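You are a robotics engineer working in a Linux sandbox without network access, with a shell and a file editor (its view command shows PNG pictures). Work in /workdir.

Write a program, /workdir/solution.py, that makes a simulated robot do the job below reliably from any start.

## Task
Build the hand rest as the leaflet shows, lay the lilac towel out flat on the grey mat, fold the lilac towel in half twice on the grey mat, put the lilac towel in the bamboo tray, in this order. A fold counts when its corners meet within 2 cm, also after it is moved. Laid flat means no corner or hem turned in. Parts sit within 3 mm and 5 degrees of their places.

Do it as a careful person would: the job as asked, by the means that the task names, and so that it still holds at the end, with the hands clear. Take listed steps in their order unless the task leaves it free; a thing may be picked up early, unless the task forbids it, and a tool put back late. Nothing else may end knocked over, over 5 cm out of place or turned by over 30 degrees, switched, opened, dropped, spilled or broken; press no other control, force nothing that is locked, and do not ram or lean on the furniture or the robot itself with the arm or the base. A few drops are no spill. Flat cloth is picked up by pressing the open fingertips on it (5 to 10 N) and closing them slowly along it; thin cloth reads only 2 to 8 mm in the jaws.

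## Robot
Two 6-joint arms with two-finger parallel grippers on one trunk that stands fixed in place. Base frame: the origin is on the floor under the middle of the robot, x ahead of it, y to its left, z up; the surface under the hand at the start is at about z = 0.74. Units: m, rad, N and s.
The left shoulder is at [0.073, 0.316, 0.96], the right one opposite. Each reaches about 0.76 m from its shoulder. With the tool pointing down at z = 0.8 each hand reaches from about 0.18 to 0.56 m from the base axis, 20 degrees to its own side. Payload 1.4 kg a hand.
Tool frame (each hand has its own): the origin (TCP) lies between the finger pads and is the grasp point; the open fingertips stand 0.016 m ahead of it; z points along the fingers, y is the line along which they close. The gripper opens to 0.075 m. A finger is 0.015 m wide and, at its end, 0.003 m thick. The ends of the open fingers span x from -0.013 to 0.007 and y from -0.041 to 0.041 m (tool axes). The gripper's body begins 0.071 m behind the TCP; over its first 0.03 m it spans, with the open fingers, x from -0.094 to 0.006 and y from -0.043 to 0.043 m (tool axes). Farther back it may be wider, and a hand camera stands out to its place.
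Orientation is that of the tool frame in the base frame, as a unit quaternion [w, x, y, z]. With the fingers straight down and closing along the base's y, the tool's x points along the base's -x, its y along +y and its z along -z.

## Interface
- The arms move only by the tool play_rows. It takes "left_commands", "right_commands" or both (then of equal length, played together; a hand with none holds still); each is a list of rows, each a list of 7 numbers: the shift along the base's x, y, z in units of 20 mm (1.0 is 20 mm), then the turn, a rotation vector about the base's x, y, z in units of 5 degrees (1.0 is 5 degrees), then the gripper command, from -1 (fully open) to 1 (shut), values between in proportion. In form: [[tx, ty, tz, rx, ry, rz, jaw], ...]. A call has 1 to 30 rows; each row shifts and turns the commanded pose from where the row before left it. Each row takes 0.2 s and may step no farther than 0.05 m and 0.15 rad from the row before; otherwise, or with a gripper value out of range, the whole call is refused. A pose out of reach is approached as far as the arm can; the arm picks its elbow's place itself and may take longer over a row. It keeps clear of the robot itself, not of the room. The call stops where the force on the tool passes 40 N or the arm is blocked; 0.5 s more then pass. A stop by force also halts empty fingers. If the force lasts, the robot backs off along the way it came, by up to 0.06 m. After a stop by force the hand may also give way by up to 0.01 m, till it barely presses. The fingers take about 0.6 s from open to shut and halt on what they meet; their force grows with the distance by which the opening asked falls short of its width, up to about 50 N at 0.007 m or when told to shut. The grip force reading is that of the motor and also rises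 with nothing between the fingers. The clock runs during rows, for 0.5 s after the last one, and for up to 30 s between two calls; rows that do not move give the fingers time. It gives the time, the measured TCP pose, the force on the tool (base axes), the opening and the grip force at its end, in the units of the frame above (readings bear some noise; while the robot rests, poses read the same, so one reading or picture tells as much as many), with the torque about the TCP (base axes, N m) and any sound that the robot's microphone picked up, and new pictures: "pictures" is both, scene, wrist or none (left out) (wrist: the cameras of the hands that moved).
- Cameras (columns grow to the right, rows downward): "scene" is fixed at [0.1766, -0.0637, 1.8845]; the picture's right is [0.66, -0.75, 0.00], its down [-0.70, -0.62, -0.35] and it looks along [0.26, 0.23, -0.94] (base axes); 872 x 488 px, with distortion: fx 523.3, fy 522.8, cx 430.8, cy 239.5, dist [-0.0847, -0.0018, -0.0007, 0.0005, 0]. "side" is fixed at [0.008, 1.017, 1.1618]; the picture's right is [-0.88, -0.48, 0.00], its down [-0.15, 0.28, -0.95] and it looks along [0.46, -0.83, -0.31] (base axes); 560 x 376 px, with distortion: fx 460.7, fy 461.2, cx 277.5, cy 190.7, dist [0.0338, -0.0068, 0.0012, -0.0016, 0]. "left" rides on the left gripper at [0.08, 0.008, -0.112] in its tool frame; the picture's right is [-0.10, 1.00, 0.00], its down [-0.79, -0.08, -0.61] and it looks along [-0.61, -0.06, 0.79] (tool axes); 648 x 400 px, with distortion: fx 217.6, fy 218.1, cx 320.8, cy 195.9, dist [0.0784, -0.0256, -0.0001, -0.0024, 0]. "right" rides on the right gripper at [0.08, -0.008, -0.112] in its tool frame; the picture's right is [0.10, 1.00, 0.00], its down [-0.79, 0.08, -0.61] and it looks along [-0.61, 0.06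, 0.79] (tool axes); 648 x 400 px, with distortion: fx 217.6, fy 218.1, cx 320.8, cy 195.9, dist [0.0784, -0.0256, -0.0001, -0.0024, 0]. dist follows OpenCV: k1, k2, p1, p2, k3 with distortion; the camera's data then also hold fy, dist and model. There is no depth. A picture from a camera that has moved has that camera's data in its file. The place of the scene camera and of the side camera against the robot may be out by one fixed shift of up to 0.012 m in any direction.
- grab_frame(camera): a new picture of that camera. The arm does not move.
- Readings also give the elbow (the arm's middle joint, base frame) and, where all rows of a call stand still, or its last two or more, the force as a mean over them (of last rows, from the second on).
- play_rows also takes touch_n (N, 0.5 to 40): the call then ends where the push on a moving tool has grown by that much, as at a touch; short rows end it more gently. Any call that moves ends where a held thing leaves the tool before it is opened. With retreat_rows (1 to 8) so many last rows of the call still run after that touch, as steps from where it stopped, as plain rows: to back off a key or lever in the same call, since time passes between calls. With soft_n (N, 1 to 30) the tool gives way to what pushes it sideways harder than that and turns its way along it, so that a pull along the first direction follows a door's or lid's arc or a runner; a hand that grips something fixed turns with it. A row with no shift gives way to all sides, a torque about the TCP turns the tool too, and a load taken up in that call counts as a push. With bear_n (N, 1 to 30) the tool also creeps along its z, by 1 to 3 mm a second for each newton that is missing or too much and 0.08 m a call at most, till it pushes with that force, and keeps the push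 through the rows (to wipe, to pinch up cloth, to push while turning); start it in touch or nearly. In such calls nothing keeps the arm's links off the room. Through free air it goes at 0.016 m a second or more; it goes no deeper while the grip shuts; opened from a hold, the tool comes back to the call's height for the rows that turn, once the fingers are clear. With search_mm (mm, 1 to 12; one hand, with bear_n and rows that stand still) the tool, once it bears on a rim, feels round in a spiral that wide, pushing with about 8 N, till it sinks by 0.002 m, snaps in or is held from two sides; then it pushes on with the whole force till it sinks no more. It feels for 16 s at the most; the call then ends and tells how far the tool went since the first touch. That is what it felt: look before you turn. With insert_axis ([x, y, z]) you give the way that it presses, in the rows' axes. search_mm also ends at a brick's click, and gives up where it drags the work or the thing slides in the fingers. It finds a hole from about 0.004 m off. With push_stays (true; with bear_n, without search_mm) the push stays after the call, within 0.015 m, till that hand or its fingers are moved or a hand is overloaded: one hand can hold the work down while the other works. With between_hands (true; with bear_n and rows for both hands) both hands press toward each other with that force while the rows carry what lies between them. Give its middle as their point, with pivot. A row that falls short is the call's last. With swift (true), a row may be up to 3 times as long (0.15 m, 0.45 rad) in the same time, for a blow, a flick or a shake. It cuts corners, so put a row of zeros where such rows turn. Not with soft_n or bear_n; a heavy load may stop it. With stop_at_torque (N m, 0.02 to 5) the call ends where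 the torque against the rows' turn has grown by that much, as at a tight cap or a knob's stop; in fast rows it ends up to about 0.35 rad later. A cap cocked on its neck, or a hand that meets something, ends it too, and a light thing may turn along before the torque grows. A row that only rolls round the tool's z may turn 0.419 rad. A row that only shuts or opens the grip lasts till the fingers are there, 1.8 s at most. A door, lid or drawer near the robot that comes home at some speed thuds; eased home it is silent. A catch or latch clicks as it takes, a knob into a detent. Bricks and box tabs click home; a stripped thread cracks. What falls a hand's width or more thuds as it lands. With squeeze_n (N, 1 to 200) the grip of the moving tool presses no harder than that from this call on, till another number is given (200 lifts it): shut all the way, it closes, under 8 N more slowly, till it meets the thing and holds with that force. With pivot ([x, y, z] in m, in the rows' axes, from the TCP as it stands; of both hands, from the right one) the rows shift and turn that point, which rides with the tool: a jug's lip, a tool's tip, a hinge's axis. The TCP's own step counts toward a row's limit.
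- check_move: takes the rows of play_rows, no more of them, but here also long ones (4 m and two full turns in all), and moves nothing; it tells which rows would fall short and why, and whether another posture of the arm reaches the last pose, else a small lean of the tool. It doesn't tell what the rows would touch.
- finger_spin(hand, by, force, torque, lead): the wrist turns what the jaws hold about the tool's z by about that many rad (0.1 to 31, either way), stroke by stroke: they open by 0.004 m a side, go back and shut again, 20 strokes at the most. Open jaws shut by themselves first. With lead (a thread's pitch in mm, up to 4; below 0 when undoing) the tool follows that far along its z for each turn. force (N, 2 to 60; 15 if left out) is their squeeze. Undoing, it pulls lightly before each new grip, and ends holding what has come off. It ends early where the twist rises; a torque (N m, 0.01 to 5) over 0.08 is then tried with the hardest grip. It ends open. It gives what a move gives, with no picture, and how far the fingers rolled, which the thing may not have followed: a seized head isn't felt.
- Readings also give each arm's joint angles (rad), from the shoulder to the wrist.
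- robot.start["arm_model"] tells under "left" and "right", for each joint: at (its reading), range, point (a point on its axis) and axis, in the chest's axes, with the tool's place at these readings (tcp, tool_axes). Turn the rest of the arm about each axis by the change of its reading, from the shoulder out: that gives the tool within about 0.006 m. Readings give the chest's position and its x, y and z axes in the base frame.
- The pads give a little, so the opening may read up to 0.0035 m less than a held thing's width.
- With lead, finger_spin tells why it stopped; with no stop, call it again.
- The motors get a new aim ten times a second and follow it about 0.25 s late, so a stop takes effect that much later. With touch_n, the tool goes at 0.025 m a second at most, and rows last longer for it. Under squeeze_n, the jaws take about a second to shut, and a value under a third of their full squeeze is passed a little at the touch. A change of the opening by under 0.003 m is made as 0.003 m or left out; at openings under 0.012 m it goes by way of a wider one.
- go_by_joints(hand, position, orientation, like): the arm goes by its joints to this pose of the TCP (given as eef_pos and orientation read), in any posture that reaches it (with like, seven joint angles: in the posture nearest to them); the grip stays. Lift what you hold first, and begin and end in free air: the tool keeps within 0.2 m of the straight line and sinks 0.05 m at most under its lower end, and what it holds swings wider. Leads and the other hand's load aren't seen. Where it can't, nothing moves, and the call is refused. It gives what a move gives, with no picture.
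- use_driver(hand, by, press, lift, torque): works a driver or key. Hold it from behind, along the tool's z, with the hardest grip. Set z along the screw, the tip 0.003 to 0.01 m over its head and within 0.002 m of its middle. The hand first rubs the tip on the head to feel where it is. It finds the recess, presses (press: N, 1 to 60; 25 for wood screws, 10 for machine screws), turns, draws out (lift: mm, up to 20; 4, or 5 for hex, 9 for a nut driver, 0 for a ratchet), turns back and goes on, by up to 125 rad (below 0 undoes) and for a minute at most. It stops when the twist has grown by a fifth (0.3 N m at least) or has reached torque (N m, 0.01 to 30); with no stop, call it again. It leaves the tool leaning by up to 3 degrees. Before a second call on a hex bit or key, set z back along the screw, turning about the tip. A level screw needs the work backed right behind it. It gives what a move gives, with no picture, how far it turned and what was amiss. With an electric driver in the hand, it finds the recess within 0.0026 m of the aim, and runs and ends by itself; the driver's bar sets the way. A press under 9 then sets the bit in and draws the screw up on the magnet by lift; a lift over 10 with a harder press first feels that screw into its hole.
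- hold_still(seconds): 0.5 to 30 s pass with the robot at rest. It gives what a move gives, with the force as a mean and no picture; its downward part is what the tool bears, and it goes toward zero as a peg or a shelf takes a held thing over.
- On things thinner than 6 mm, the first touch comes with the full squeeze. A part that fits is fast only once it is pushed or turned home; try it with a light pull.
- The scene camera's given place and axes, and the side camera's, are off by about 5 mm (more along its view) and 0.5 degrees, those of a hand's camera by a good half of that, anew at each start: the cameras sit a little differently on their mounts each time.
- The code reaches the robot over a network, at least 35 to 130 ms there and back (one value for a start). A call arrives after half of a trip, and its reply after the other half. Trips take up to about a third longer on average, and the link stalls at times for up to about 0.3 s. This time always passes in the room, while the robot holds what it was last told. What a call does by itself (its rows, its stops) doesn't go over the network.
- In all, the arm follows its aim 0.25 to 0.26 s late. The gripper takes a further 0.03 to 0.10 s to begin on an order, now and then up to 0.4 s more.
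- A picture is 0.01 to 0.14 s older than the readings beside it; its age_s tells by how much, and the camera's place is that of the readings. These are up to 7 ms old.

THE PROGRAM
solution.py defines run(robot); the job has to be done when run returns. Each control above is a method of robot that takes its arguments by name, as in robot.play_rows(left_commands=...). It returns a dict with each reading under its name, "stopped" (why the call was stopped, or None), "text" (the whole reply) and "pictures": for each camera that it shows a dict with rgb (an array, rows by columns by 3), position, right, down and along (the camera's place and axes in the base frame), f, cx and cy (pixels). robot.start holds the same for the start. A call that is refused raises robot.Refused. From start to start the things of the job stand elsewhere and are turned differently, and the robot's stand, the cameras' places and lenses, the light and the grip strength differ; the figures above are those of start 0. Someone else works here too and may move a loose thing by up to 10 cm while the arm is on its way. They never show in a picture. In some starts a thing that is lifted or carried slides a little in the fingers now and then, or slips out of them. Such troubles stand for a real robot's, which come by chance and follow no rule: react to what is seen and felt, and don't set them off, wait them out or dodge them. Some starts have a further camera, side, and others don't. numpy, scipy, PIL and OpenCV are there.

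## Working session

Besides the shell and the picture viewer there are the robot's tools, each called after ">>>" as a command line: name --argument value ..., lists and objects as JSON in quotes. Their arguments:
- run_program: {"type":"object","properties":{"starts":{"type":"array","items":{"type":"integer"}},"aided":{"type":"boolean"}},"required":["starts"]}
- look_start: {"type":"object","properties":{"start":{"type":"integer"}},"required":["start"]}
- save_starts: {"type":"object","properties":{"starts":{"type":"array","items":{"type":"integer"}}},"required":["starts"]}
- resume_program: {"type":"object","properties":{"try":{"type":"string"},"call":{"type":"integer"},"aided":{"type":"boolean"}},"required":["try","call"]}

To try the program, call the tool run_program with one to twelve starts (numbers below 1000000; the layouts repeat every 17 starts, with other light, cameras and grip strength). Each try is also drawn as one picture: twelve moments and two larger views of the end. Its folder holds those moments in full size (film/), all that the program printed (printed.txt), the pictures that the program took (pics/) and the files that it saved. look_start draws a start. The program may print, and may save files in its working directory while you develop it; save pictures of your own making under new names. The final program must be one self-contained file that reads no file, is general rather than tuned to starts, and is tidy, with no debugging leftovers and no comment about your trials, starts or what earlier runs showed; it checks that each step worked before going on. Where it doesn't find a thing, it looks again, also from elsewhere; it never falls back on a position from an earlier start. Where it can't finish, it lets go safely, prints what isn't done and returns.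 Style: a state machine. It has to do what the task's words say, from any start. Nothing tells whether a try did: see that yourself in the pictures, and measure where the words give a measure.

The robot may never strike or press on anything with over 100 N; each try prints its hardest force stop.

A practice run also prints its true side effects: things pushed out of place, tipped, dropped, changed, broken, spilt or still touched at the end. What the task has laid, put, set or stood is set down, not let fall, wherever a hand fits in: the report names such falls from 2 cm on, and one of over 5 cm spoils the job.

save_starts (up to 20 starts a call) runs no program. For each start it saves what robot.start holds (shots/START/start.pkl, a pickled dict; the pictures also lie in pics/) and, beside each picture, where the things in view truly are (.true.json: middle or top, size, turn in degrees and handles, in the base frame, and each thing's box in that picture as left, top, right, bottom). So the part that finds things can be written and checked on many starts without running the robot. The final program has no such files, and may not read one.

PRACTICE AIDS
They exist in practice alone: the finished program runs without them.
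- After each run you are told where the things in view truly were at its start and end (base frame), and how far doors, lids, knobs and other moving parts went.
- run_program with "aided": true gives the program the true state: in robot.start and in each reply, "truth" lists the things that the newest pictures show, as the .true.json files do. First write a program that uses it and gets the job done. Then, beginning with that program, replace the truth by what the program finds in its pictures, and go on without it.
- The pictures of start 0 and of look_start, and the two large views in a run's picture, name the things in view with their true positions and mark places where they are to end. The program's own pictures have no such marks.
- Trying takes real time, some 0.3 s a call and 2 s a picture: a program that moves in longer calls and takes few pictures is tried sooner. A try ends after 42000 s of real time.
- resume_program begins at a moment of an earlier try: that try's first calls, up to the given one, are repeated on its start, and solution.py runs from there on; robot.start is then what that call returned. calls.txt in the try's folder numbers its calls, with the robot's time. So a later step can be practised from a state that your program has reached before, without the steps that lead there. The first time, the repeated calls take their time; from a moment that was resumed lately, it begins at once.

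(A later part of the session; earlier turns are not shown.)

```bash
cd /workdir && ls && ls src dev runs && wc -l src/*.py dev/*.py && cat build.sh
```

```text
__pycache__
build.sh
dev
lib.py
my
pics
runs
shots
solution.py
src
start0
dev:
__pycache__
cal_data.py
cam0.py
e1.py
fit0.py
fit1.py
grip_fit.py
h.py
k0.py
m0.py
sheet.py
t_cal.py

runs:
002_start0
003_start12
003_start4
003_start7
004_start0
004_start1
004_start10
004_start11
004_start15
004_start16
004_start2
004_start3
004_start5
004_start6
004_start8
004_start9
005_start12
005_start4
005_start7

src:
00_head.py
10_geom.py
20_camera.py
30_rig.py
40_calib.py
   30 src/00_head.py
  126 src/10_geom.py
  127 src/20_camera.py
  180 src/30_rig.py
  150 src/40_calib.py
   28 dev/cal_data.py
   24 dev/cam0.py
   28 dev/e1.py
   64 dev/fit0.py
   34 dev/fit1.py
   58 dev/grip_fit.py
   51 dev/h.py
   33 dev/k0.py
   47 dev/m0.py
   11 dev/sheet.py
   21 dev/t_cal.py
 1012 total
#!/bin/bash
cd /workdir
python3 - "$@" <<'PY'
import sys,glob
parts=[open(f).read().strip('\n') for f in sorted(glob.glob('src/*.py'))]
open('lib.py','w').write('\n\n\n'.join(parts)+'\n')
parts+=[open(f).read().strip('\n') for f in sys.argv[1:]]
open('solution.py','w').write('\n\n\n'.join(parts)+'\n')
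PY
python3 -m py_compile solution.py && wc -l solution.py
```

```bash
cd /workdir && cat src/00_head.py src/10_geom.py src/20_camera.py
```

```text
"""Builds the hand rest, spreads the towel on the mat, folds it twice and lays it in the tray."""

import itertools

import cv2
import numpy as np
from scipy import ndimage
from scipy.optimize import least_squares
from scipy.spatial.transform import Rotation

# Sizes of the things (m).
TABLE_Z = 0.740
MAT_Z = 0.741
MAT_SIZE = (0.400, 0.380)

# The robot (m, rad).
SIDES = ("left", "right")
SIGN = {"left": 1.0, "right": -1.0}
SHOULDER = {side: np.array([0.06, 0.3 * SIGN[side], 0.96]) for side in SIDES}
SHOULDER_OFFSET, UPPER_ARM, FOREARM, FOREARM_BEND, WRIST = 0.02, 0.264, 0.2523, 0.2402, 0.0741
WRIST_TO_TCP = np.array([0.0442, 0.0, 0.1662])
JOINT_LOW = np.array([-2.5, -1.53, 0.04, -1.535, -1.53, -2.055])
JOINT_HIGH = np.array([2.5, 2.05, 3.05, 1.535, 1.53, 2.055])
OPEN = 0.075
TIP = 0.016
X, Y, UP = np.eye(3)


class Trouble(Exception):
    """A step did not work out."""
# ---------------------------------------------------------------------------------------------
# Geometry and kinematics
# ---------------------------------------------------------------------------------------------

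def norm(v):
    return float(np.linalg.norm(v))


def unit(v):
    v = np.asarray(v, float)
    return v / np.maximum(np.linalg.norm(v, axis=-1, keepdims=True), 1e-12)


def wrap(angle, period=2 * np.pi):
    return (angle + period / 2) % period - period / 2


def heading(v):
    return float(np.arctan2(v[1], v[0]))


def bearing(angle):
    return np.array([np.cos(angle), np.sin(angle), 0.0])


def at_height(point, z):
    return np.array([point[0], point[1], z])


def turn(vector):
    """The rotation matrix of a rotation vector."""
    return cv2.Rodrigues(np.asarray(vector, float))[0]


def turn_between(start, end):
    """The rotation vector, in base axes, that takes one orientation to another."""
    return Rotation.from_matrix(end @ start.T).as_rotvec()


def tool_axes(yaw, tilt=0.0, toward=None):
    """Fingers down with the camera looking along yaw, then leant by tilt in the heading toward."""
    toward = yaw if toward is None else toward
    return turn(-tilt * bearing(toward + np.pi / 2)) @ turn(yaw * UP) @ turn(np.pi * Y)


def arm_frames(side, q):
    """A point on each joint's axis, the axes, and the tool's orientation."""
    base = turn(q[0] * UP)
    shoulder = SHOULDER[side] + SHOULDER_OFFSET * base[:, 0]
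    elbow = shoulder + UPPER_ARM * base @ turn(q[1] * Y)[:, 2]
    pitch = elbow + FOREARM * base @ turn((q[1] + q[2] - FOREARM_BEND) * Y)[:, 2]
    hand = base @ turn((q[1] + q[2] + q[3]) * Y)
    wrist = pitch + WRIST * hand[:, 2]
    axes = hand @ turn(q[4] * X) @ turn(q[5] * UP)
    points = np.array([SHOULDER[side], shoulder, elbow, pitch, wrist, wrist])
    return points, np.array([UP, base[:, 1], base[:, 1], base[:, 1], hand[:, 0], axes[:, 2]]), axes


def forward(side, q):
    points, _, axes = arm_frames(side, q)
    return points[5] + axes @ WRIST_TO_TCP, axes


def inverse(side, position, axes):
    """The joint angles for a tool pose, and the span from the shoulder to the wrist."""
    wrist = position - axes @ WRIST_TO_TCP - SHOULDER[side]
    base = heading(wrist)
    back = turn(-base * UP)
    wrist, local = back @ wrist, back @ axes
    swing = -np.arcsin(np.clip(local[1, 2], -1, 1))
    pitch = np.arctan2(local[0, 2], local[2, 2]) % (2 * np.pi)
    rest = (turn(pitch * Y) @ turn(swing * X)).T @ local
    out = wrist[0] - WRIST * np.sin(pitch) - SHOULDER_OFFSET
    high = wrist[2] - WRIST * np.cos(pitch)
    span = np.hypot(out, high)
    bend = np.arccos(np.clip((span ** 2 - UPPER_ARM ** 2 - FOREARM ** 2) / (2 * UPPER_ARM * FOREARM), -1, 1))
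    lift = np.arctan2(out, high) - np.arctan2(FOREARM * np.sin(bend), UPPER_ARM + FOREARM * np.cos(bend))
    elbow = bend + FOREARM_BEND
    return np.array([base, lift, elbow, pitch - lift - elbow, swing, heading(rest[:, 0])]), span


def reachable(side, position, axes, margin=0.1):
    q, span = inverse(side, position, axes)
    return bool(span < 0.503 and np.all(q > JOINT_LOW + margin) and np.all(q < JOINT_HIGH - margin))


def azimuth(side, point):
    return heading(np.asarray(point)[:2] - SHOULDER[side][:2])


def least_tilt(side, points, yaw, most=0.75, least=0.0):
    """The most upright tool orientation of this yaw that reaches all the points, or None."""
    points = np.atleast_2d(points)
    toward = azimuth(side, points.mean(0))
    for tilt in np.arange(least, most + 1e-6, 0.025):
        axes = tool_axes(yaw, tilt, toward)
        if all(reachable(side, p, axes) for p in points):
            return axes
    return None


def gravity_torques(side, q):
    """Roughly what the arm's own weight loads each joint with (N m)."""
    points, axes, tool = arm_frames(side, q)
    masses = np.array([0.0, 1.2, 1.0, 0.45, 0.4, 0.7])
    centres = (points + np.roll(points, -1, 0)) / 2
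    centres[5] = points[5] + 0.07 * tool[:, 2]
    moments = [(masses[j:, None] * (centres[j:] - points[j])).sum(0) for j in range(6)]
    return (np.cross(moments, -9.81 * UP) * axes).sum(1)


def rectangle(size, step):
    """Points round a centred rectangle, and their outward normals."""
    points, normals = [], []
    for axis, sign in itertools.product((0, 1), (1, -1)):
        normal, along, length = sign * np.eye(3)[axis], np.eye(3)[1 - axis], size[1 - axis]
        count = max(2, round(length / step))
        for t in (np.arange(count) + 0.5) / count - 0.5:
            points.append(normal * size[axis] / 2 + along * t * length)
            normals.append(normal)
    return np.array(points), np.array(normals)


def placed(points, pose):
    """Points of a thing's own frame in the base frame; pose is x, y, z and yaw."""
    return np.asarray(points) @ turn(pose[3] * UP).T + pose[:3]
# ---------------------------------------------------------------------------------------------
# Pictures
# ---------------------------------------------------------------------------------------------

class View:
    """A picture with the place, axes and lens of the camera that took it."""

    def __init__(self, image, position, axes, lens, hidden=None):
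        self.image, self.position, self.axes, self.lens = image, position, axes, lens
        self.hidden = np.zeros(image.shape[:2], bool) if hidden is None else hidden

    @classmethod
    def of(cls, picture):
        left, _, right = np.linalg.svd(np.array([picture["right"], picture["down"], picture["along"]], float).T)
        matrix = np.array([[picture["f"], 0, picture["cx"]], [0, picture.get("fy", picture["f"]), picture["cy"]],
                           [0, 0, 1]], float)
        lens = matrix, np.array(picture.get("dist", np.zeros(5)), float)
        return cls(np.asarray(picture["rgb"], np.float32), np.array(picture["position"], float), left @ right, lens)

    def standing(self, position, axes):
        return View(self.image, position, axes, self.lens, self.hidden)

    def nudged(self, change):
        """The same picture from a pose shifted and turned in the camera's own axes."""
        return self.standing(self.position + self.axes @ change[:3], self.axes @ turn(change[3:6]))

    def pixels(self, points):
        local = (np.asarray(points, float) - self.position) @ self.axes
        depth = np.maximum(local[..., 2], 1e-3)
        x, y = local[..., 0] / depth, local[..., 1] / depth
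        matrix, (k1, k2, p1, p2, k3) = self.lens
        r2 = np.minimum(x * x + y * y, 3.0)
        gain = 1 + r2 * (k1 + r2 * (k2 + r2 * k3))
        u = x * gain + 2 * p1 * x * y + p2 * (r2 + 2 * np.minimum(x * x, 3.0))
        v = y * gain + 2 * p2 * x * y + p1 * (r2 + 2 * np.minimum(y * y, 3.0))
        return np.stack([u * matrix[0, 0] + matrix[0, 2], v * matrix[1, 1] + matrix[1, 2]], -1)

    def rays(self, pixels):
        flat = cv2.undistortPointsIter(np.asarray(pixels, float).reshape(-1, 1, 2), *self.lens, None, None,
                                       (3, 30, 1e-6)).reshape(-1, 2)
        return unit(np.c_[flat, np.ones(len(flat))] @ self.axes.T)

    def on_level(self, pixels, z):
        rays = self.rays(pixels)
        return self.position + rays * ((z - self.position[2]) / np.minimum(rays[:, 2], -1e-3))[:, None]

    def shows(self, pixels, border=2):
        """Which of the pixels lie in the picture and not behind the robot."""
        height, width = self.hidden.shape
        u, v = pixels[..., 0], pixels[..., 1]
        inside = (u >= border) & (u <= width - 1 - border) & (v >= border) & (v <= height - 1 - border)
        return inside & ~self.hidden[np.clip(v, 0, height - 1).astype(int), np.clip(u, 0, width - 1).astype(int)]


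def sample(image, pixels):
    """The image's values at these (column, row) places."""
    if image.ndim == 3:
        return np.stack([sample(image[..., c], pixels) for c in range(image.shape[2])], -1)
    return ndimage.map_coordinates(image, [pixels[..., 1], pixels[..., 0]], order=1, mode="nearest")


def blur(image, sigma):
    return cv2.GaussianBlur(np.asarray(image, np.float32), (0, 0), sigma)


def disc(radius):
    size = 2 * int(round(radius)) + 1
    return cv2.getStructuringElement(cv2.MORPH_ELLIPSE, (size, size))


def grown(mask, radius):
    """The mask widened, or for a negative radius narrowed, by so many cells."""
    change = cv2.dilate if radius > 0 else cv2.erode
    return change(mask.astype(np.uint8), disc(abs(radius))) > 0


def outline_in(view, points, outward, along):
    """The pixels of an outline's points and its outward normals there."""
    pixels = view.pixels(points)
    tangent = unit(view.pixels(points + 1e-4 * along) - pixels)
    normals = np.stack([tangent[..., 1], -tangent[..., 0]], -1)
    out = view.pixels(points + 1e-4 * outward) - pixels
    return pixels, normals * np.where((normals * out).sum(-1) < 0, -1.0, 1.0)[..., None]


def steepest_rise(signal, pixels, normals, reach):
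    """Where along each normal the signal rises most steeply, and by how much a pixel."""
    steps = np.arange(-reach - 1.5, reach + 1.6, 0.5)
    profile = sample(signal, pixels[:, None] + normals[:, None] * steps[:, None])
    slope = (profile[:, 4:] - profile[:, :-4]) / 2
    best = 1 + np.argmax(slope[:, 1:-1], 1)
    before, peak, after = (slope[np.arange(len(slope)), best + k] for k in (-1, 0, 1))
    is_peak = (peak >= before) & (peak >= after)
    shift = steps[best + 2] + 0.25 * np.clip((before - after) / np.minimum(before - 2 * peak + after, -1e-9), -1, 1)
    return pixels + normals * shift[:, None], np.where(is_peak, peak, 0.0)


def fit_outlines(outlines, guess, spread, reaches, least_rise):
    """Fits parameters so that a model's outlines fall on rising edges.

    outlines(parameters) lists (view, signal, points, outward, along) for each part of the outline.
    Gives the parameters and the share of the visible outline that lies on an edge."""
    guess, spread = np.asarray(guess, float), np.asarray(spread, float)
    change, share = np.zeros(len(guess)), 0.0
    for reach in reaches:
        found, shown = [], 0
        for view, signal, points, outward, along in outlines(guess + change * spread):
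            pixels, normals = outline_in(view, points, outward, along)
            edges, rise = steepest_rise(signal, pixels, normals, reach)
            seen = view.shows(pixels)
            shown += seen.sum()
            keep = seen & view.shows(edges) & (rise > least_rise)
            found.append((keep, edges[keep], normals[keep]))

        def misses(x):
            return np.concatenate([((part[0].pixels(part[2][keep]) - edges) * normals).sum(1)
                                   for part, (keep, edges, normals) in zip(outlines(guess + x * spread), found)])

        scale = max(0.4, reach / 5)
        change = least_squares(lambda x: np.r_[softened(misses(x), scale), 0.7 * x], change, max_nfev=12).x
        share = np.sum(np.abs(misses(change)) < 1.2) / max(shown, 20)
    return guess + change * spread, share


def softened(misses, scale):
    """Residuals whose squares grow slowly beyond the scale, so that strays weigh little."""
    return np.sign(misses) * scale * np.sqrt(np.log1p((misses / scale) ** 2))
```

```bash
cd /workdir && cat src/30_rig.py src/40_calib.py dev/h.py dev/e1.py dev/sheet.py
```

```text
# ---------------------------------------------------------------------------------------------
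# The arms
# ---------------------------------------------------------------------------------------------

# Edges of the open left gripper as its camera sees them (tool frame, mm), clockwise in the picture.
GRIPPER_EDGES = 1e-3 * np.array([
    [-35.0, -61.9, -62.1, 6.4, -62.4, -61.8], [6.4, -60.1, -51.0, 6.2, -45.5, -15.3],
    [6.0, -44.3, -10.6, 5.9, -40.8, 9.2], [-10.5, -37.6, 9.4, -58.4, -37.5, -60.5],
    [-1.8, -17.8, -70.3, -1.8, -0.5, -70.3], [6.1, 7.3, -64.0, 6.1, 24.1, -63.9],
    [-42.8, 37.6, -37.8, -10.7, 37.5, 13.2], [5.8, 40.7, 7.7, 5.7, 44.2, -11.2],
    [5.8, 45.7, -15.8, 5.6, 58.8, -46.7], [6.3, 61.9, -68.9, -24.8, 62.4, -68.6]]).reshape(-1, 2, 3)
# Corners of a finger from its pad outward, and of the gripper's body (tool frame).
FINGER = 1e-3 * np.array([[6, 0, 16], [-10, 0, 16], [6, 3, 16], [-10, 3, 16], [6, 24, -51], [6, 25, -69],
                          [6, 0, -69], [-70, 0, -69], [-70, 25, -69]])
GRIPPER_BODY = 1e-3 * np.array(list(itertools.product((7, -94), (-45, 45), (-63, -105, -160))))

# How far an arm may be from its readings: joint zeros, base shift, base tilt, two link lengths, sag.
ARM_SPREAD = np.r_[np.radians([0.8, 1.5, 1.5, 2.5, 1.5, 2.5]), 0.015, 0.015, 0.004, np.radians([0.8, 1.0]),
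                   0.0025, 0.0025, np.radians([0.02, 0.04, 0.15, 0.2])]
SAG = np.radians([0.0, 0.03, 0.04, 0.5, 0.7, 0.0])
MOUNT_SPREAD = np.array([0.003, 0.003, 0.006, 0.005, 0.005, 0.005])


def read_pose(reply, side):
    w, x, y, z = reply[side + "_orientation"]
    return np.array(reply[side + "_eef_pos"], float), Rotation.from_quat([x, y, z, w]).as_matrix()


class Posture:
    """A tool pose as the motors read it; tells where things on the hand truly are."""

    def __init__(self, side, position, axes):
        self.side = side
        self.q = inverse(side, position, axes)[0]
        self.load = gravity_torques(side, self.q)
        self.read = forward(side, self.q)

    def truly(self, errors, position, axes):
        q = self.q + errors[:6] + self.load * (SAG + np.r_[0.0, errors[13:17], 0.0])
        points, _, tool = arm_frames(self.side, q)
        tcp = points[5] + tool @ WRIST_TO_TCP + errors[11:13] @ unit(np.diff(points[1:4], axis=0))
        tilt = turn([errors[9], errors[10], 0.0])
        tcp = SHOULDER[self.side] + errors[6:9] + tilt @ (tcp - SHOULDER[self.side])
        change = tilt @ tool @ self.read[1].T
        return tcp + change @ (position - self.read[0]), change @ axes


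class Hand:
    """One arm: its calibration and its latest readings, as true poses."""

    def __init__(self, rig, side):
        self.rig, self.side = rig, side
        self.errors = np.zeros(len(ARM_SPREAD))
        self.mount = np.zeros(6)
        self.opening = OPEN

    def true_pose(self, position, axes):
        return Posture(self.side, position, axes).truly(self.errors, position, axes)

    def read_for(self, position, axes):
        """The reading at which the tool truly has this pose."""
        guess = position, axes
        for _ in range(3):
            there = self.true_pose(*guess)
            guess = guess[0] + position - there[0], axes @ there[1].T @ guess[1]
        return guess

    @property
    def pose(self):
        return self.true_pose(*read_pose(self.rig.reply, self.side))

    @property
    def position(self):
        return self.pose[0]

    @property
    def axes(self):
        return self.pose[1]

    @property
    def width(self):
        return float(self.rig.reply[self.side + "_width"])

    @property
    def force(self):
        reply = self.rig.reply
        return np.array(reply.get(self.side + "_mean force", reply[self.side + "_force"]), float)

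    def corrected(self, view, reply):
        """A picture of this hand's camera with its true pose, and with the gripper blanked out."""
        position, axes = read_pose(reply, self.side)
        view = view.nudged(self.mount)
        hidden = np.zeros(view.hidden.shape, np.uint8)
        finger = FINGER + reply[self.side + "_width"] / 2 * Y
        for part in (finger, finger * [1, -1, 1], GRIPPER_BODY):
            pixels = np.clip(view.pixels(position + part @ axes.T), -2000, 2000)
            cv2.fillConvexPoly(hidden, cv2.convexHull(pixels.round().astype(np.int32)), 1)
        view = view.standing(*Posture(self.side, position, axes).truly(self.errors, view.position, view.axes))
        view.hidden = grown(hidden, 3)
        return view

    def look(self):
        return self.corrected(self.rig.grab(self.side), self.rig.reply)

    def move(self, position, axes=None, **options):
        """Goes there in a straight line."""
        return self.rig.follow({self.side: [(position, self.axes if axes is None else axes)]}, **options)

    def shift(self, step, **options):
        return self.move(self.position + step, **options)

    def swing(self, position, axes):
        """The way there that turns each joint evenly."""
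        start, end = inverse(self.side, *self.pose)[0], inverse(self.side, position, axes)[0]
        count = 1 + int(np.abs(end - start).max() / 0.25)
        return [forward(self.side, start + (end - start) * k / count) for k in range(1, count)] + [(position, axes)]

    def grip(self, opening, rows=1, **options):
        """Takes the jaws to this opening over so many rows."""
        steps = np.linspace(max(self.opening, self.width) if opening < self.opening else self.width, opening, rows + 1)
        self.opening = opening
        return self.rig.play({self.side: [[0.0] * 6 + [jaw_command(w)] for w in steps[1:]]}, **options)


def jaw_command(opening):
    return float(np.clip(1 - 2 * opening / OPEN, -1, 1))


class Rig:
    """The robot, moved and seen through its calibration."""

    def __init__(self, robot):
        self.robot, self.reply = robot, robot.start
        self.hands = {side: Hand(self, side) for side in SIDES}
        self.left, self.right = self.hands["left"], self.hands["right"]
        self.scene_change = np.zeros(6)

    def grab(self, camera):
        return View.of(self.robot.grab_frame(camera=camera)["pictures"][camera])

    def scene(self):
        return self.grab("scene").nudged(self.scene_change)

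    def play(self, rows, **options):
        """Plays rows for one hand or both; gives the reason if that stopped early."""
        count = len(next(iter(rows.values())))
        size = int(np.ceil(count / np.ceil(count / 30)))
        for first in range(0, count, size):
            part = {side + "_commands": some[first:first + size] for side, some in rows.items()}
            self.reply = self.robot.play_rows(**part, **options)
            if self.reply["stopped"]:
                return self.reply["stopped"]
        return None

    def follow(self, routes, speed=0.22, rest=0, **options):
        """Moves the hands together through their lists of poses, then rests for some rows."""
        legs = max(len(route) for route in routes.values())
        now = {side: read_pose(self.reply, side) for side in routes}
        rows = {side: [] for side in routes}
        for leg in range(legs):
            steps = {}
            for side, route in routes.items():
                goal = self.hands[side].read_for(*route[min(leg, len(route) - 1)])
                steps[side] = goal[0] - now[side][0], turn_between(now[side][1], goal[1])
                now[side] = goal
            count = 1 + int(max(max(norm(shift) / (0.2 * speed), norm(spin) / 0.14) for shift, spin in steps.values()))
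            for side, (shift, spin) in steps.items():
                row = np.r_[shift / 0.02 / count, spin / np.radians(5) / count, jaw_command(self.hands[side].opening)]
                rows[side] += [row.tolist()] * count
        for side in routes:
            rows[side] += [[0.0] * 6 + [jaw_command(self.hands[side].opening)]] * rest
        return self.play(rows, **options)

    def park(self, *hands):
        """Swings the hands up and out to their sides, clear of the table and of the scene camera's view."""
        routes = {}
        for hand in hands or self.hands.values():
            sign = SIGN[hand.side]
            routes[hand.side] = hand.swing(np.array([0.13, 0.58 * sign, 0.98]), tool_axes(1.3 * sign))
        self.follow(routes)
# ---------------------------------------------------------------------------------------------
# Calibration on the mat
# ---------------------------------------------------------------------------------------------

# Where a hand looks at the mat from: offset from its middle (for the left hand), yaw and tilt.
MAT_VIEWS = [(-0.08, 0.10, 0.24, 0.0, -0.3), (-0.08, -0.05, 0.12, -0.9, 0.0), (-0.12, 0.0, 0.20, -1.4, -0.2),
             (0.05, 0.12, 0.12, 0.0, 0.1), (0.05, 0.0, 0.14, 0.3, 0.45), (-0.05, 0.05, 0.12, 1.0, 0.0),
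             (0.0, 0.15, 0.20, 1.4, -0.1), (-0.05, 0.15, 0.11, -0.4, -0.3)]
SCENE_SPREAD = np.array([0.008, 0.008, 0.015, 0.009, 0.009, 0.009])


class Chart:
    """A level patch of the base frame as a grid of cells; columns run along x, rows along y."""

    def __init__(self, low, high, cell):
        self.low, self.cell = np.array(low[:2], float), cell
        columns, rows = np.ceil((np.array(high[:2]) - self.low) / cell).astype(int)
        self.shape = rows, columns
        self.points = self.low + cell * np.stack(np.meshgrid(np.arange(columns), np.arange(rows)), -1)

    @classmethod
    def around(cls, middle, half, cell):
        return cls(np.asarray(middle)[:2] - half, np.asarray(middle)[:2] + half, cell)

    def cells(self, points):
        return (np.asarray(points)[..., :2] - self.low) / self.cell

    def place(self, cells):
        return self.low + self.cell * np.asarray(cells, float)

    def drawn(self, view, z, image=None):
        """The picture laid onto this patch at height z, and which cells it shows."""
        pixels = view.pixels(np.dstack([self.points, np.full(self.shape, z)])).astype(np.float32)
        image = view.image if image is None else image.astype(np.float32)
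        drawn = cv2.remap(image, pixels[..., 0], pixels[..., 1], cv2.INTER_LINEAR, borderMode=cv2.BORDER_REPLICATE)
        return drawn, view.shows(pixels)

    def best_rectangle(self, signal, size, band, yaws):
        """Where the signal is highest just inside such a rectangle against just outside: score, place, yaw."""
        reach = int(np.hypot(*size) / 2 / self.cell + band / self.cell) + 2
        grid = self.cell * np.stack(np.meshgrid(*[np.arange(-reach, reach + 1)] * 2), -1)
        best = -np.inf, None, None
        for yaw in yaws:
            beyond = (np.abs(grid @ turn(yaw * UP)[:2, :2]) - np.array(size[:2]) / 2).max(-1)
            inner, outer = (beyond < 0) & (beyond > -band), (beyond > 0) & (beyond < band)
            kernel = (inner / inner.sum() - outer / outer.sum()).astype(np.float32)
            score = cv2.filter2D(signal.astype(np.float32), -1, kernel, borderType=cv2.BORDER_REPLICATE)
            cell = np.unravel_index(np.argmax(score), score.shape)
            best = max(best, (float(score[cell]), self.points[cell], float(yaw)), key=lambda found: found[0])
        return best


def warmth(image):
    return (image[..., 0] - image[..., 2]) / (image[..., 0] + image[..., 2] + 10)


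def mat_signal(view):
    """Rises from the grey mat to the wooden table."""
    image = blur(view.image, 1.0)
    return (image[..., 0] - image[..., 2]) / np.median(image[~view.hidden])


def flat_outline(size, pose, step):
    """Points, outward normals and tangents of a level rectangle."""
    points, outward = rectangle(size, step)
    outward = outward @ turn(pose[3] * UP).T
    return placed(points, pose), outward, np.cross(UP, outward)


def find_mat(view):
    """The mat's pose in a scene picture and the camera's correction that goes with it, or None."""
    chart = Chart((0.05, -0.6), (0.95, 0.6), 0.005)
    image, _ = chart.drawn(view, MAT_Z, blur(view.image, 1.0))
    cool = -np.clip(warmth(image), -0.15, 0.3)
    _, middle, yaw = chart.best_rectangle(cool, MAT_SIZE, 0.02, np.radians(np.arange(-44, 46, 2)))
    signal = mat_signal(view)
    pose, _ = fit_outlines(lambda x: [(view, signal, *flat_outline(MAT_SIZE, x, 0.005))],
                           [*middle, MAT_Z, yaw], [0.02, 0.02, 1e-6, 0.05], (6, 4), 0.03)
    outline = flat_outline(MAT_SIZE, pose, 0.005)
    change, share = fit_outlines(lambda x: [(view.nudged(x), signal, *outline)], np.zeros(6), SCENE_SPREAD,
                                 (4, 2), 0.03)
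    return (pose, change) if share > 0.55 else None


def fit_mount(side, shots):
    """How the hand's camera sits off its mount, from the gripper's outline in its pictures."""
    poses = [(read_pose(reply, side), view) for view, reply in shots]
    position = np.mean([axes.T @ (view.position - tcp) for (tcp, axes), view in poses], 0)
    axes = Rotation.from_matrix([axes.T @ view.axes for (_, axes), view in poses]).mean().as_matrix()
    view = shots[0][0].standing(position, axes)
    signal = blur(np.log(10 + np.percentile([shot.image.mean(2) for shot, _ in shots], 75, axis=0)), 0.7)
    mirror = np.array([1.0, SIGN[side], 1.0])
    points = np.linspace(GRIPPER_EDGES[:, 0], GRIPPER_EDGES[:, 1], 12, axis=1).reshape(-1, 3) * mirror
    along = np.repeat(unit(GRIPPER_EDGES[:, 1] - GRIPPER_EDGES[:, 0]), 12, 0) * mirror
    outward = SIGN[side] * unit(np.cross(along, points - position))
    fits = [fit_outlines(lambda x: [(view.nudged(x), signal, points, outward, along)], [0, 0, depth, 0, 0, 0],
                         MOUNT_SPREAD, (20, 12, 8, 4, 2), 0.03) for depth in (0.0, -0.007, 0.007)]
    first = max(fits, key=lambda fit: fit[1])[0]
    return fit_outlines(lambda x: [(view.nudged(x), signal, points, outward, along)], first * [1, 1, 1, 0, 0, 0],
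                        MOUNT_SPREAD, (4, 2), 0.03)


def mat_border(view, mat):
    """Pixels on edges that have the mat's grey on one side and the table's wood on the other."""
    inside = view.pixels(placed(np.dstack(np.meshgrid(*[np.linspace(-0.14, 0.14, 15)] * 2, 0.0)).reshape(-1, 3), mat))
    inside = inside[view.shows(inside)]
    if len(inside) < 10:
        return np.zeros((0, 2))
    image = blur(view.image, 1.0)
    image /= np.median(sample(image, inside), 0) + 1
    signal = image[..., 0] - image[..., 2]
    slope = np.dstack([cv2.Sobel(signal, -1, 1, 0), cv2.Sobel(signal, -1, 0, 1)]) / 8
    pixels = np.argwhere(np.linalg.norm(slope, axis=2) > 0.05)[:, ::-1]
    normals = unit(slope[pixels[:, 1], pixels[:, 0]])
    edges, rise = steepest_rise(signal, pixels, normals, 1)
    grey, wood = sample(image, edges - 4 * normals), sample(image, edges + 4 * normals)
    keep = (rise > 0) & (np.linalg.norm(edges - pixels, axis=1) < 0.5) & view.shows(edges, 5)
    keep &= (np.abs(np.log(grey.mean(1) + 1e-3)) < 0.4) & (np.ptp(grey, axis=1) < 0.15 * grey.mean(1))
    keep &= (wood[:, 0] > 1.4 * wood[:, 2]) & (2 * wood[:, 1] > 0.97 * (wood[:, 0] + wood[:, 2]))
    keep &= wood.mean(1) > 1.05 * grey.mean(1)
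    local = (view.on_level(edges, MAT_Z) - mat[:3]) @ turn(mat[3] * UP)
    keep &= np.abs((np.abs(local[:, :2]) - np.array(MAT_SIZE) / 2).max(1)) < 0.08
    return edges[keep]


def fit_arm(hand, shots, mat):
    """The arm's errors that put the mat's border where it belongs in all of its pictures, and the share that fits."""
    corners = placed(np.array([[1, 1, 0], [-1, 1, 0], [-1, -1, 0], [1, -1, 0]]) * [*MAT_SIZE, 0] / 2, mat)
    parts = []
    for raw, reply in shots:
        border = mat_border(hand.corrected(raw, reply), mat)
        if len(border) > 30:
            view = raw.nudged(hand.mount)
            rays = view.rays(border[np.linspace(0, len(border) - 1, 150).astype(int)]) @ view.axes
            parts.append((Posture(hand.side, *read_pose(reply, hand.side)), view, rays))
    if len(parts) < 4:
        return hand.errors, 0.0

    def misses(x):
        out = []
        for posture, view, rays in parts:
            position, axes = posture.truly(x * ARM_SPREAD, view.position, view.axes)
            planes = unit(np.cross(corners - position, np.roll(corners, -1, 0) - position))
            out.append((rays @ axes.T @ planes.T).max(1) * view.lens[0][0, 0])
        return np.concatenate(out)

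    x = hand.errors / ARM_SPREAD
    for scale in (12, 4, 1.5, 0.7):
        x = least_squares(lambda x: np.r_[softened(misses(x), scale), 1.5 * x], x, max_nfev=12).x
    return x * ARM_SPREAD, float(np.mean(np.abs(misses(x)) < 1.5))
import os, pickle, time
np.set_printoptions(precision=3, suppress=True, linewidth=200)
START=int(os.getcwd().split('start')[-1].split('_')[0]) if 'start' in os.getcwd() else -1
class Spy:
    """counts calls, keeps truth"""
    def __init__(s,robot): s.r=robot; s.start=robot.start; s.Refused=robot.Refused; s.n=0; s.truth={}; s.note(robot.start); s.t=0
    def note(s,rep):
        for t in rep.get('truth') or []:
            if t['name']!='gold post': s.truth[t['name']]=t
        ps=[t for t in rep.get('truth') or [] if t['name']=='gold post']
        s.truth['posts']=ps
        s.t=rep.get('time',getattr(s,'t',0))
    def __getattr__(s,k):
        def f(**kw):
            rep=getattr(s.r,k)(**kw); s.n+=1; s.note(rep); return rep
        return f
class Dev:
    def __init__(s,robot,park=True):
        s.spy=Spy(robot); s.rig=rig=Rig(s.spy); s.t0=time.time(); s.k=0
        for h in rig.hands.values():
            if h.width<0.07: h.opening=0.0 if h.width<0.02 else h.width
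        f=f'/workdir/my/cal_{START}.pkl'
        if os.path.exists(f):
            s.mat,rig.scene_change,c,s.tmat=pickle.load(open(f,'rb'))
            for a in SIDES: rig.hands[a].errors,rig.hands[a].mount=c[a]
            if park: rig.park()
            return
        s.tmat=np.r_[s.spy.truth['grey mat']['top'],0]
        rig.park(); s.mat,rig.scene_change=find_mat(rig.scene())
        for h in rig.hands.values():
            sg=SIGN[h.side]; shots=[]
            for dx,dy,dz,yaw,tilt in MAT_VIEWS:
                p=s.mat[:3]+[dx,sg*dy,dz]; R=least_tilt(h.side,p,azimuth(h.side,p)+sg*yaw,least=tilt)
                if R is None: continue
                rig.follow({h.side:h.swing(p,R)}); shots.append((rig.grab(h.side),rig.reply))
            rig.park(h); h.mount,s1=fit_mount(h.side,shots); h.errors,s2=fit_arm(h,shots,s.mat); print('cal',s1,s2)
        pickle.dump((s.mat,rig.scene_change,{a:(rig.hands[a].errors,rig.hands[a].mount) for a in SIDES},s.tmat),open(f,'wb'))
    def mine(s,p): return placed(np.array(p)-s.tmat[:3],s.mat)
    def corners(s): return s.mine(s.spy.truth['lilac towel']['own_corners'])
    def say(s,tag,*hands):
        t=s.spy.truth.get('lilac towel',{})
        print(f'[{s.spy.n} t={s.spy.t} real={time.time()-s.t0:.0f}]',tag,s.rig.reply['stopped'] or '',*[f"{h.side[0]} p={h.position*1000//1} w={h.width*1000:.1f} f={h.force.round(1)}" for h in hands])
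    def towel(s,tag=''):
        t=s.spy.truth['lilac towel']; c=s.corners()
        print('   towel',tag,'open',t['lies_open'],'top',t['top_z'],(c*1000).round().astype(int).tolist(),'sides',(np.linalg.norm(c-np.roll(c,-1,0),axis=1)*1000).round())
    def snap(s,tag,*cams):
        for c in cams:
            v=s.rig.hands[c].look() if c in SIDES else s.rig.scene() if c=='scene' else s.rig.grab(c)
            s.k+=1; cv2.imwrite(f's{s.k:02d}_{tag}_{c}.png',v.image[:,:,::-1].astype(np.uint8))
            pickle.dump((v.image.astype(np.uint8),v.position,v.axes,v.lens,np.packbits(v.hidden),s.spy.truth.get('lilac towel'),s.mat,s.tmat),open(f's{s.k:02d}_{tag}_{c}.pkl','wb'))
        return v
def pinch(d,h,p,yaw,w=0.05,press=7):
    R=None
    for tilt in np.arange(0,0.75,0.025):
        R=tool_axes(yaw,tilt)
        if reachable(h.side,at_height(p,0.757),R) and reachable(h.side,at_height(p,0.82),R): break
    print('tilt',tilt)
    tip=lambda z: at_height(p,z)-R[:,2]*TIP
    h.opening=w
    d.rig.follow({h.side:h.swing(tip(0.84),R)})
    h.move(tip(0.77),R); d.say('above',h); d.snap('above',h.side)
    h.move(tip(0.73),R,touch_n=4); d.say('touch',h)
    h.grip(w,3,bear_n=press); d.say('bear',h); d.snap('bear',h.side)
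    h.grip(0.0,10,bear_n=press); d.say('shut',h); d.snap('shut',h.side)
    h.shift([0,0,0.03],speed=0.05); d.say('lift',h); d.snap('lift',h.side)
def run(robot):
    d=Dev(robot); rig=d.rig; h=rig.right
    d.snap('0','scene'); d.towel(); c=d.corners()
    m=d.mine(d.spy.truth['lilac towel']['centre'])
    p=m+[0.0,0,0.12]; rig.follow({'right':h.swing(p,least_tilt('right',p,0,least=-0.3))}); d.snap('view','right')
    inward=unit(at_height(m-c[3],0))
    yaw=wrap(heading(inward),np.pi) if START in (12,4) else wrap(heading(inward)+np.pi/2,np.pi)
    pinch(d,h,c[3]+inward*0.025,yaw)
    goal=d.mat[:3]+[-0.12,0.14,0.06]
    R=least_tilt('right',goal,0.8)
    h.move(at_height(h.position,0.82),speed=0.1)
    h.move(goal,R,speed=0.12); d.say('dragged',h); d.snap('dragged','right','side'); d.towel()
    h.move(at_height(goal,0.765),speed=0.1); h.grip(0.04,3); h.shift([0,0,0.12]); d.say('released',h); d.snap('rel','right')
    rig.park(h); d.snap('end','scene'); d.towel(); d.say('end')
import sys,glob,cv2,numpy as np,os
# usage: sheet.py cols width files...
cols=int(sys.argv[1]); W=int(sys.argv[2]); fs=sys.argv[3:]; H=W*400//648
ims=[]
for f in fs:
    im=cv2.imread(f); k=min(W/im.shape[1],H/im.shape[0]); im=cv2.resize(im,None,fx=k,fy=k,interpolation=cv2.INTER_AREA)
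    g=np.log(0.45)/np.log(im.mean()/255); im=(255*(im/255)**min(g,1)).astype(np.uint8)
    o=np.zeros((H,W,3),np.uint8); o[:im.shape[0],:im.shape[1]]=im[:H,:W]
    cv2.putText(o,f.split('/')[-2].split('_')[-1][5:]+' '+os.path.basename(f)[:-4],(3,14),0,0.5,(0,255,0),1); ims.append(o)
while len(ims)%cols: ims.append(np.zeros((H,W,3),np.uint8))
cv2.imwrite('/workdir/my/a.png',np.vstack([np.hstack(ims[i:i+cols]) for i in range(0,len(ims),cols)]))
```

```bash
cd /workdir && ls runs/005_start12 runs/005_start4 && python3 dev/sheet.py 4 480 runs/005_start12/s*.png && cat runs/005_start4/calls.txt | tail -15; cat runs/005_start4/printed.txt | tail -15
```

```text
runs/005_start12:
calls.txt
film
film.png
pics
printed.txt
s01_0_scene.pkl
s01_0_scene.png
s02_view_right.pkl
s02_view_right.png
s03_above_right.pkl
s03_above_right.png
s04_bear_right.pkl
s04_bear_right.png
s05_shut_right.pkl
s05_shut_right.png
s06_lift_right.pkl
s06_lift_right.png
s07_dragged_right.pkl
s07_dragged_right.png
s08_dragged_side.pkl
s08_dragged_side.png
s09_rel_right.pkl
s09_rel_right.png
s10_end_scene.pkl
s10_end_scene.png
solution.py

runs/005_start4:
calls.txt
film
film.png
pics
printed.txt
s01_0_scene.pkl
s01_0_scene.png
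s02_view_right.pkl
s02_view_right.png
s03_above_right.pkl
s03_above_right.png
s04_bear_right.pkl
s04_bear_right.png
s05_shut_right.pkl
s05_shut_right.png
s06_lift_right.pkl
s06_lift_right.png
s07_dragged_right.pkl
s07_dragged_right.png
s08_dragged_side.pkl
s08_dragged_side.png
s09_rel_right.pkl
s09_rel_right.png
s10_end_scene.pkl
s10_end_scene.png
solution.py
45 64.9 s grab_frame
46 72.5 s play_rows
47 72.5 s grab_frame
48 73.9 s play_rows
49 74.0 s grab_frame
50 74.9 s play_rows
51 79.7 s play_rows
52 79.7 s grab_frame
53 79.8 s grab_frame
54 80.8 s play_rows
55 81.9 s play_rows
56 82.7 s play_rows
57 82.7 s grab_frame
58 88.9 s play_rows
59 88.9 s grab_frame
cal 0.95 0.995
cal 0.9583333333333334 0.9941666666666666
   towel  open 0.34 top 0.794 [[404, -295, 743], [364, -420, 743], [401, -471, 746], [189, -341, 751]] sides [131.  63. 249. 220.]
tilt 0.0
[41 t=61.8 real=51] above  r p=[ 211. -349.  786.] w=50.1 f=[ 0.  -0.7  0.3]
[43 t=63.7 real=54] touch stopped in row 1 (right hand): the force on the tool changed by as much as was asked; the commanded pose now lies on the row's line, as far along as the tool got r p=[ 211. -349.  759.] w=50.1 f=[0.7 0.5 3.1]
[44 t=64.9 real=56] bear  r p=[ 212. -349.  758.] w=50.1 f=[ 0.8 -0.1  5.8]
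[46 t=72.5 real=77] shut  r p=[ 210. -349.  759.] w=4.5 f=[ 0.7 -0.4  8. ]
[48 t=73.9 real=83] lift  r p=[ 211. -349.  786.] w=4.2 f=[-0.1 -0.1 -0.6]
[51 t=79.7 real=106] dragged  r p=[264. 120. 799.] w=2.8 f=[-0.1  1.2 -1. ]
   towel  open 0.73 top 0.8 [[414, -95, 744], [172, -265, 743], [154, -13, 597], [259, 118, 800]] sides [295. 292. 263. 269.]
[56 t=82.7 real=117] released  r p=[266. 125. 797.] w=39.8 f=[-0.5 -1.2  0.8]
   towel  open 0.75 top 0.749 [[414, -95, 744], [172, -265, 743], [150, -16, 595], [255, 148, 749]] sides [295. 290. 248. 290.]
[59 t=88.9 real=123] end 
```

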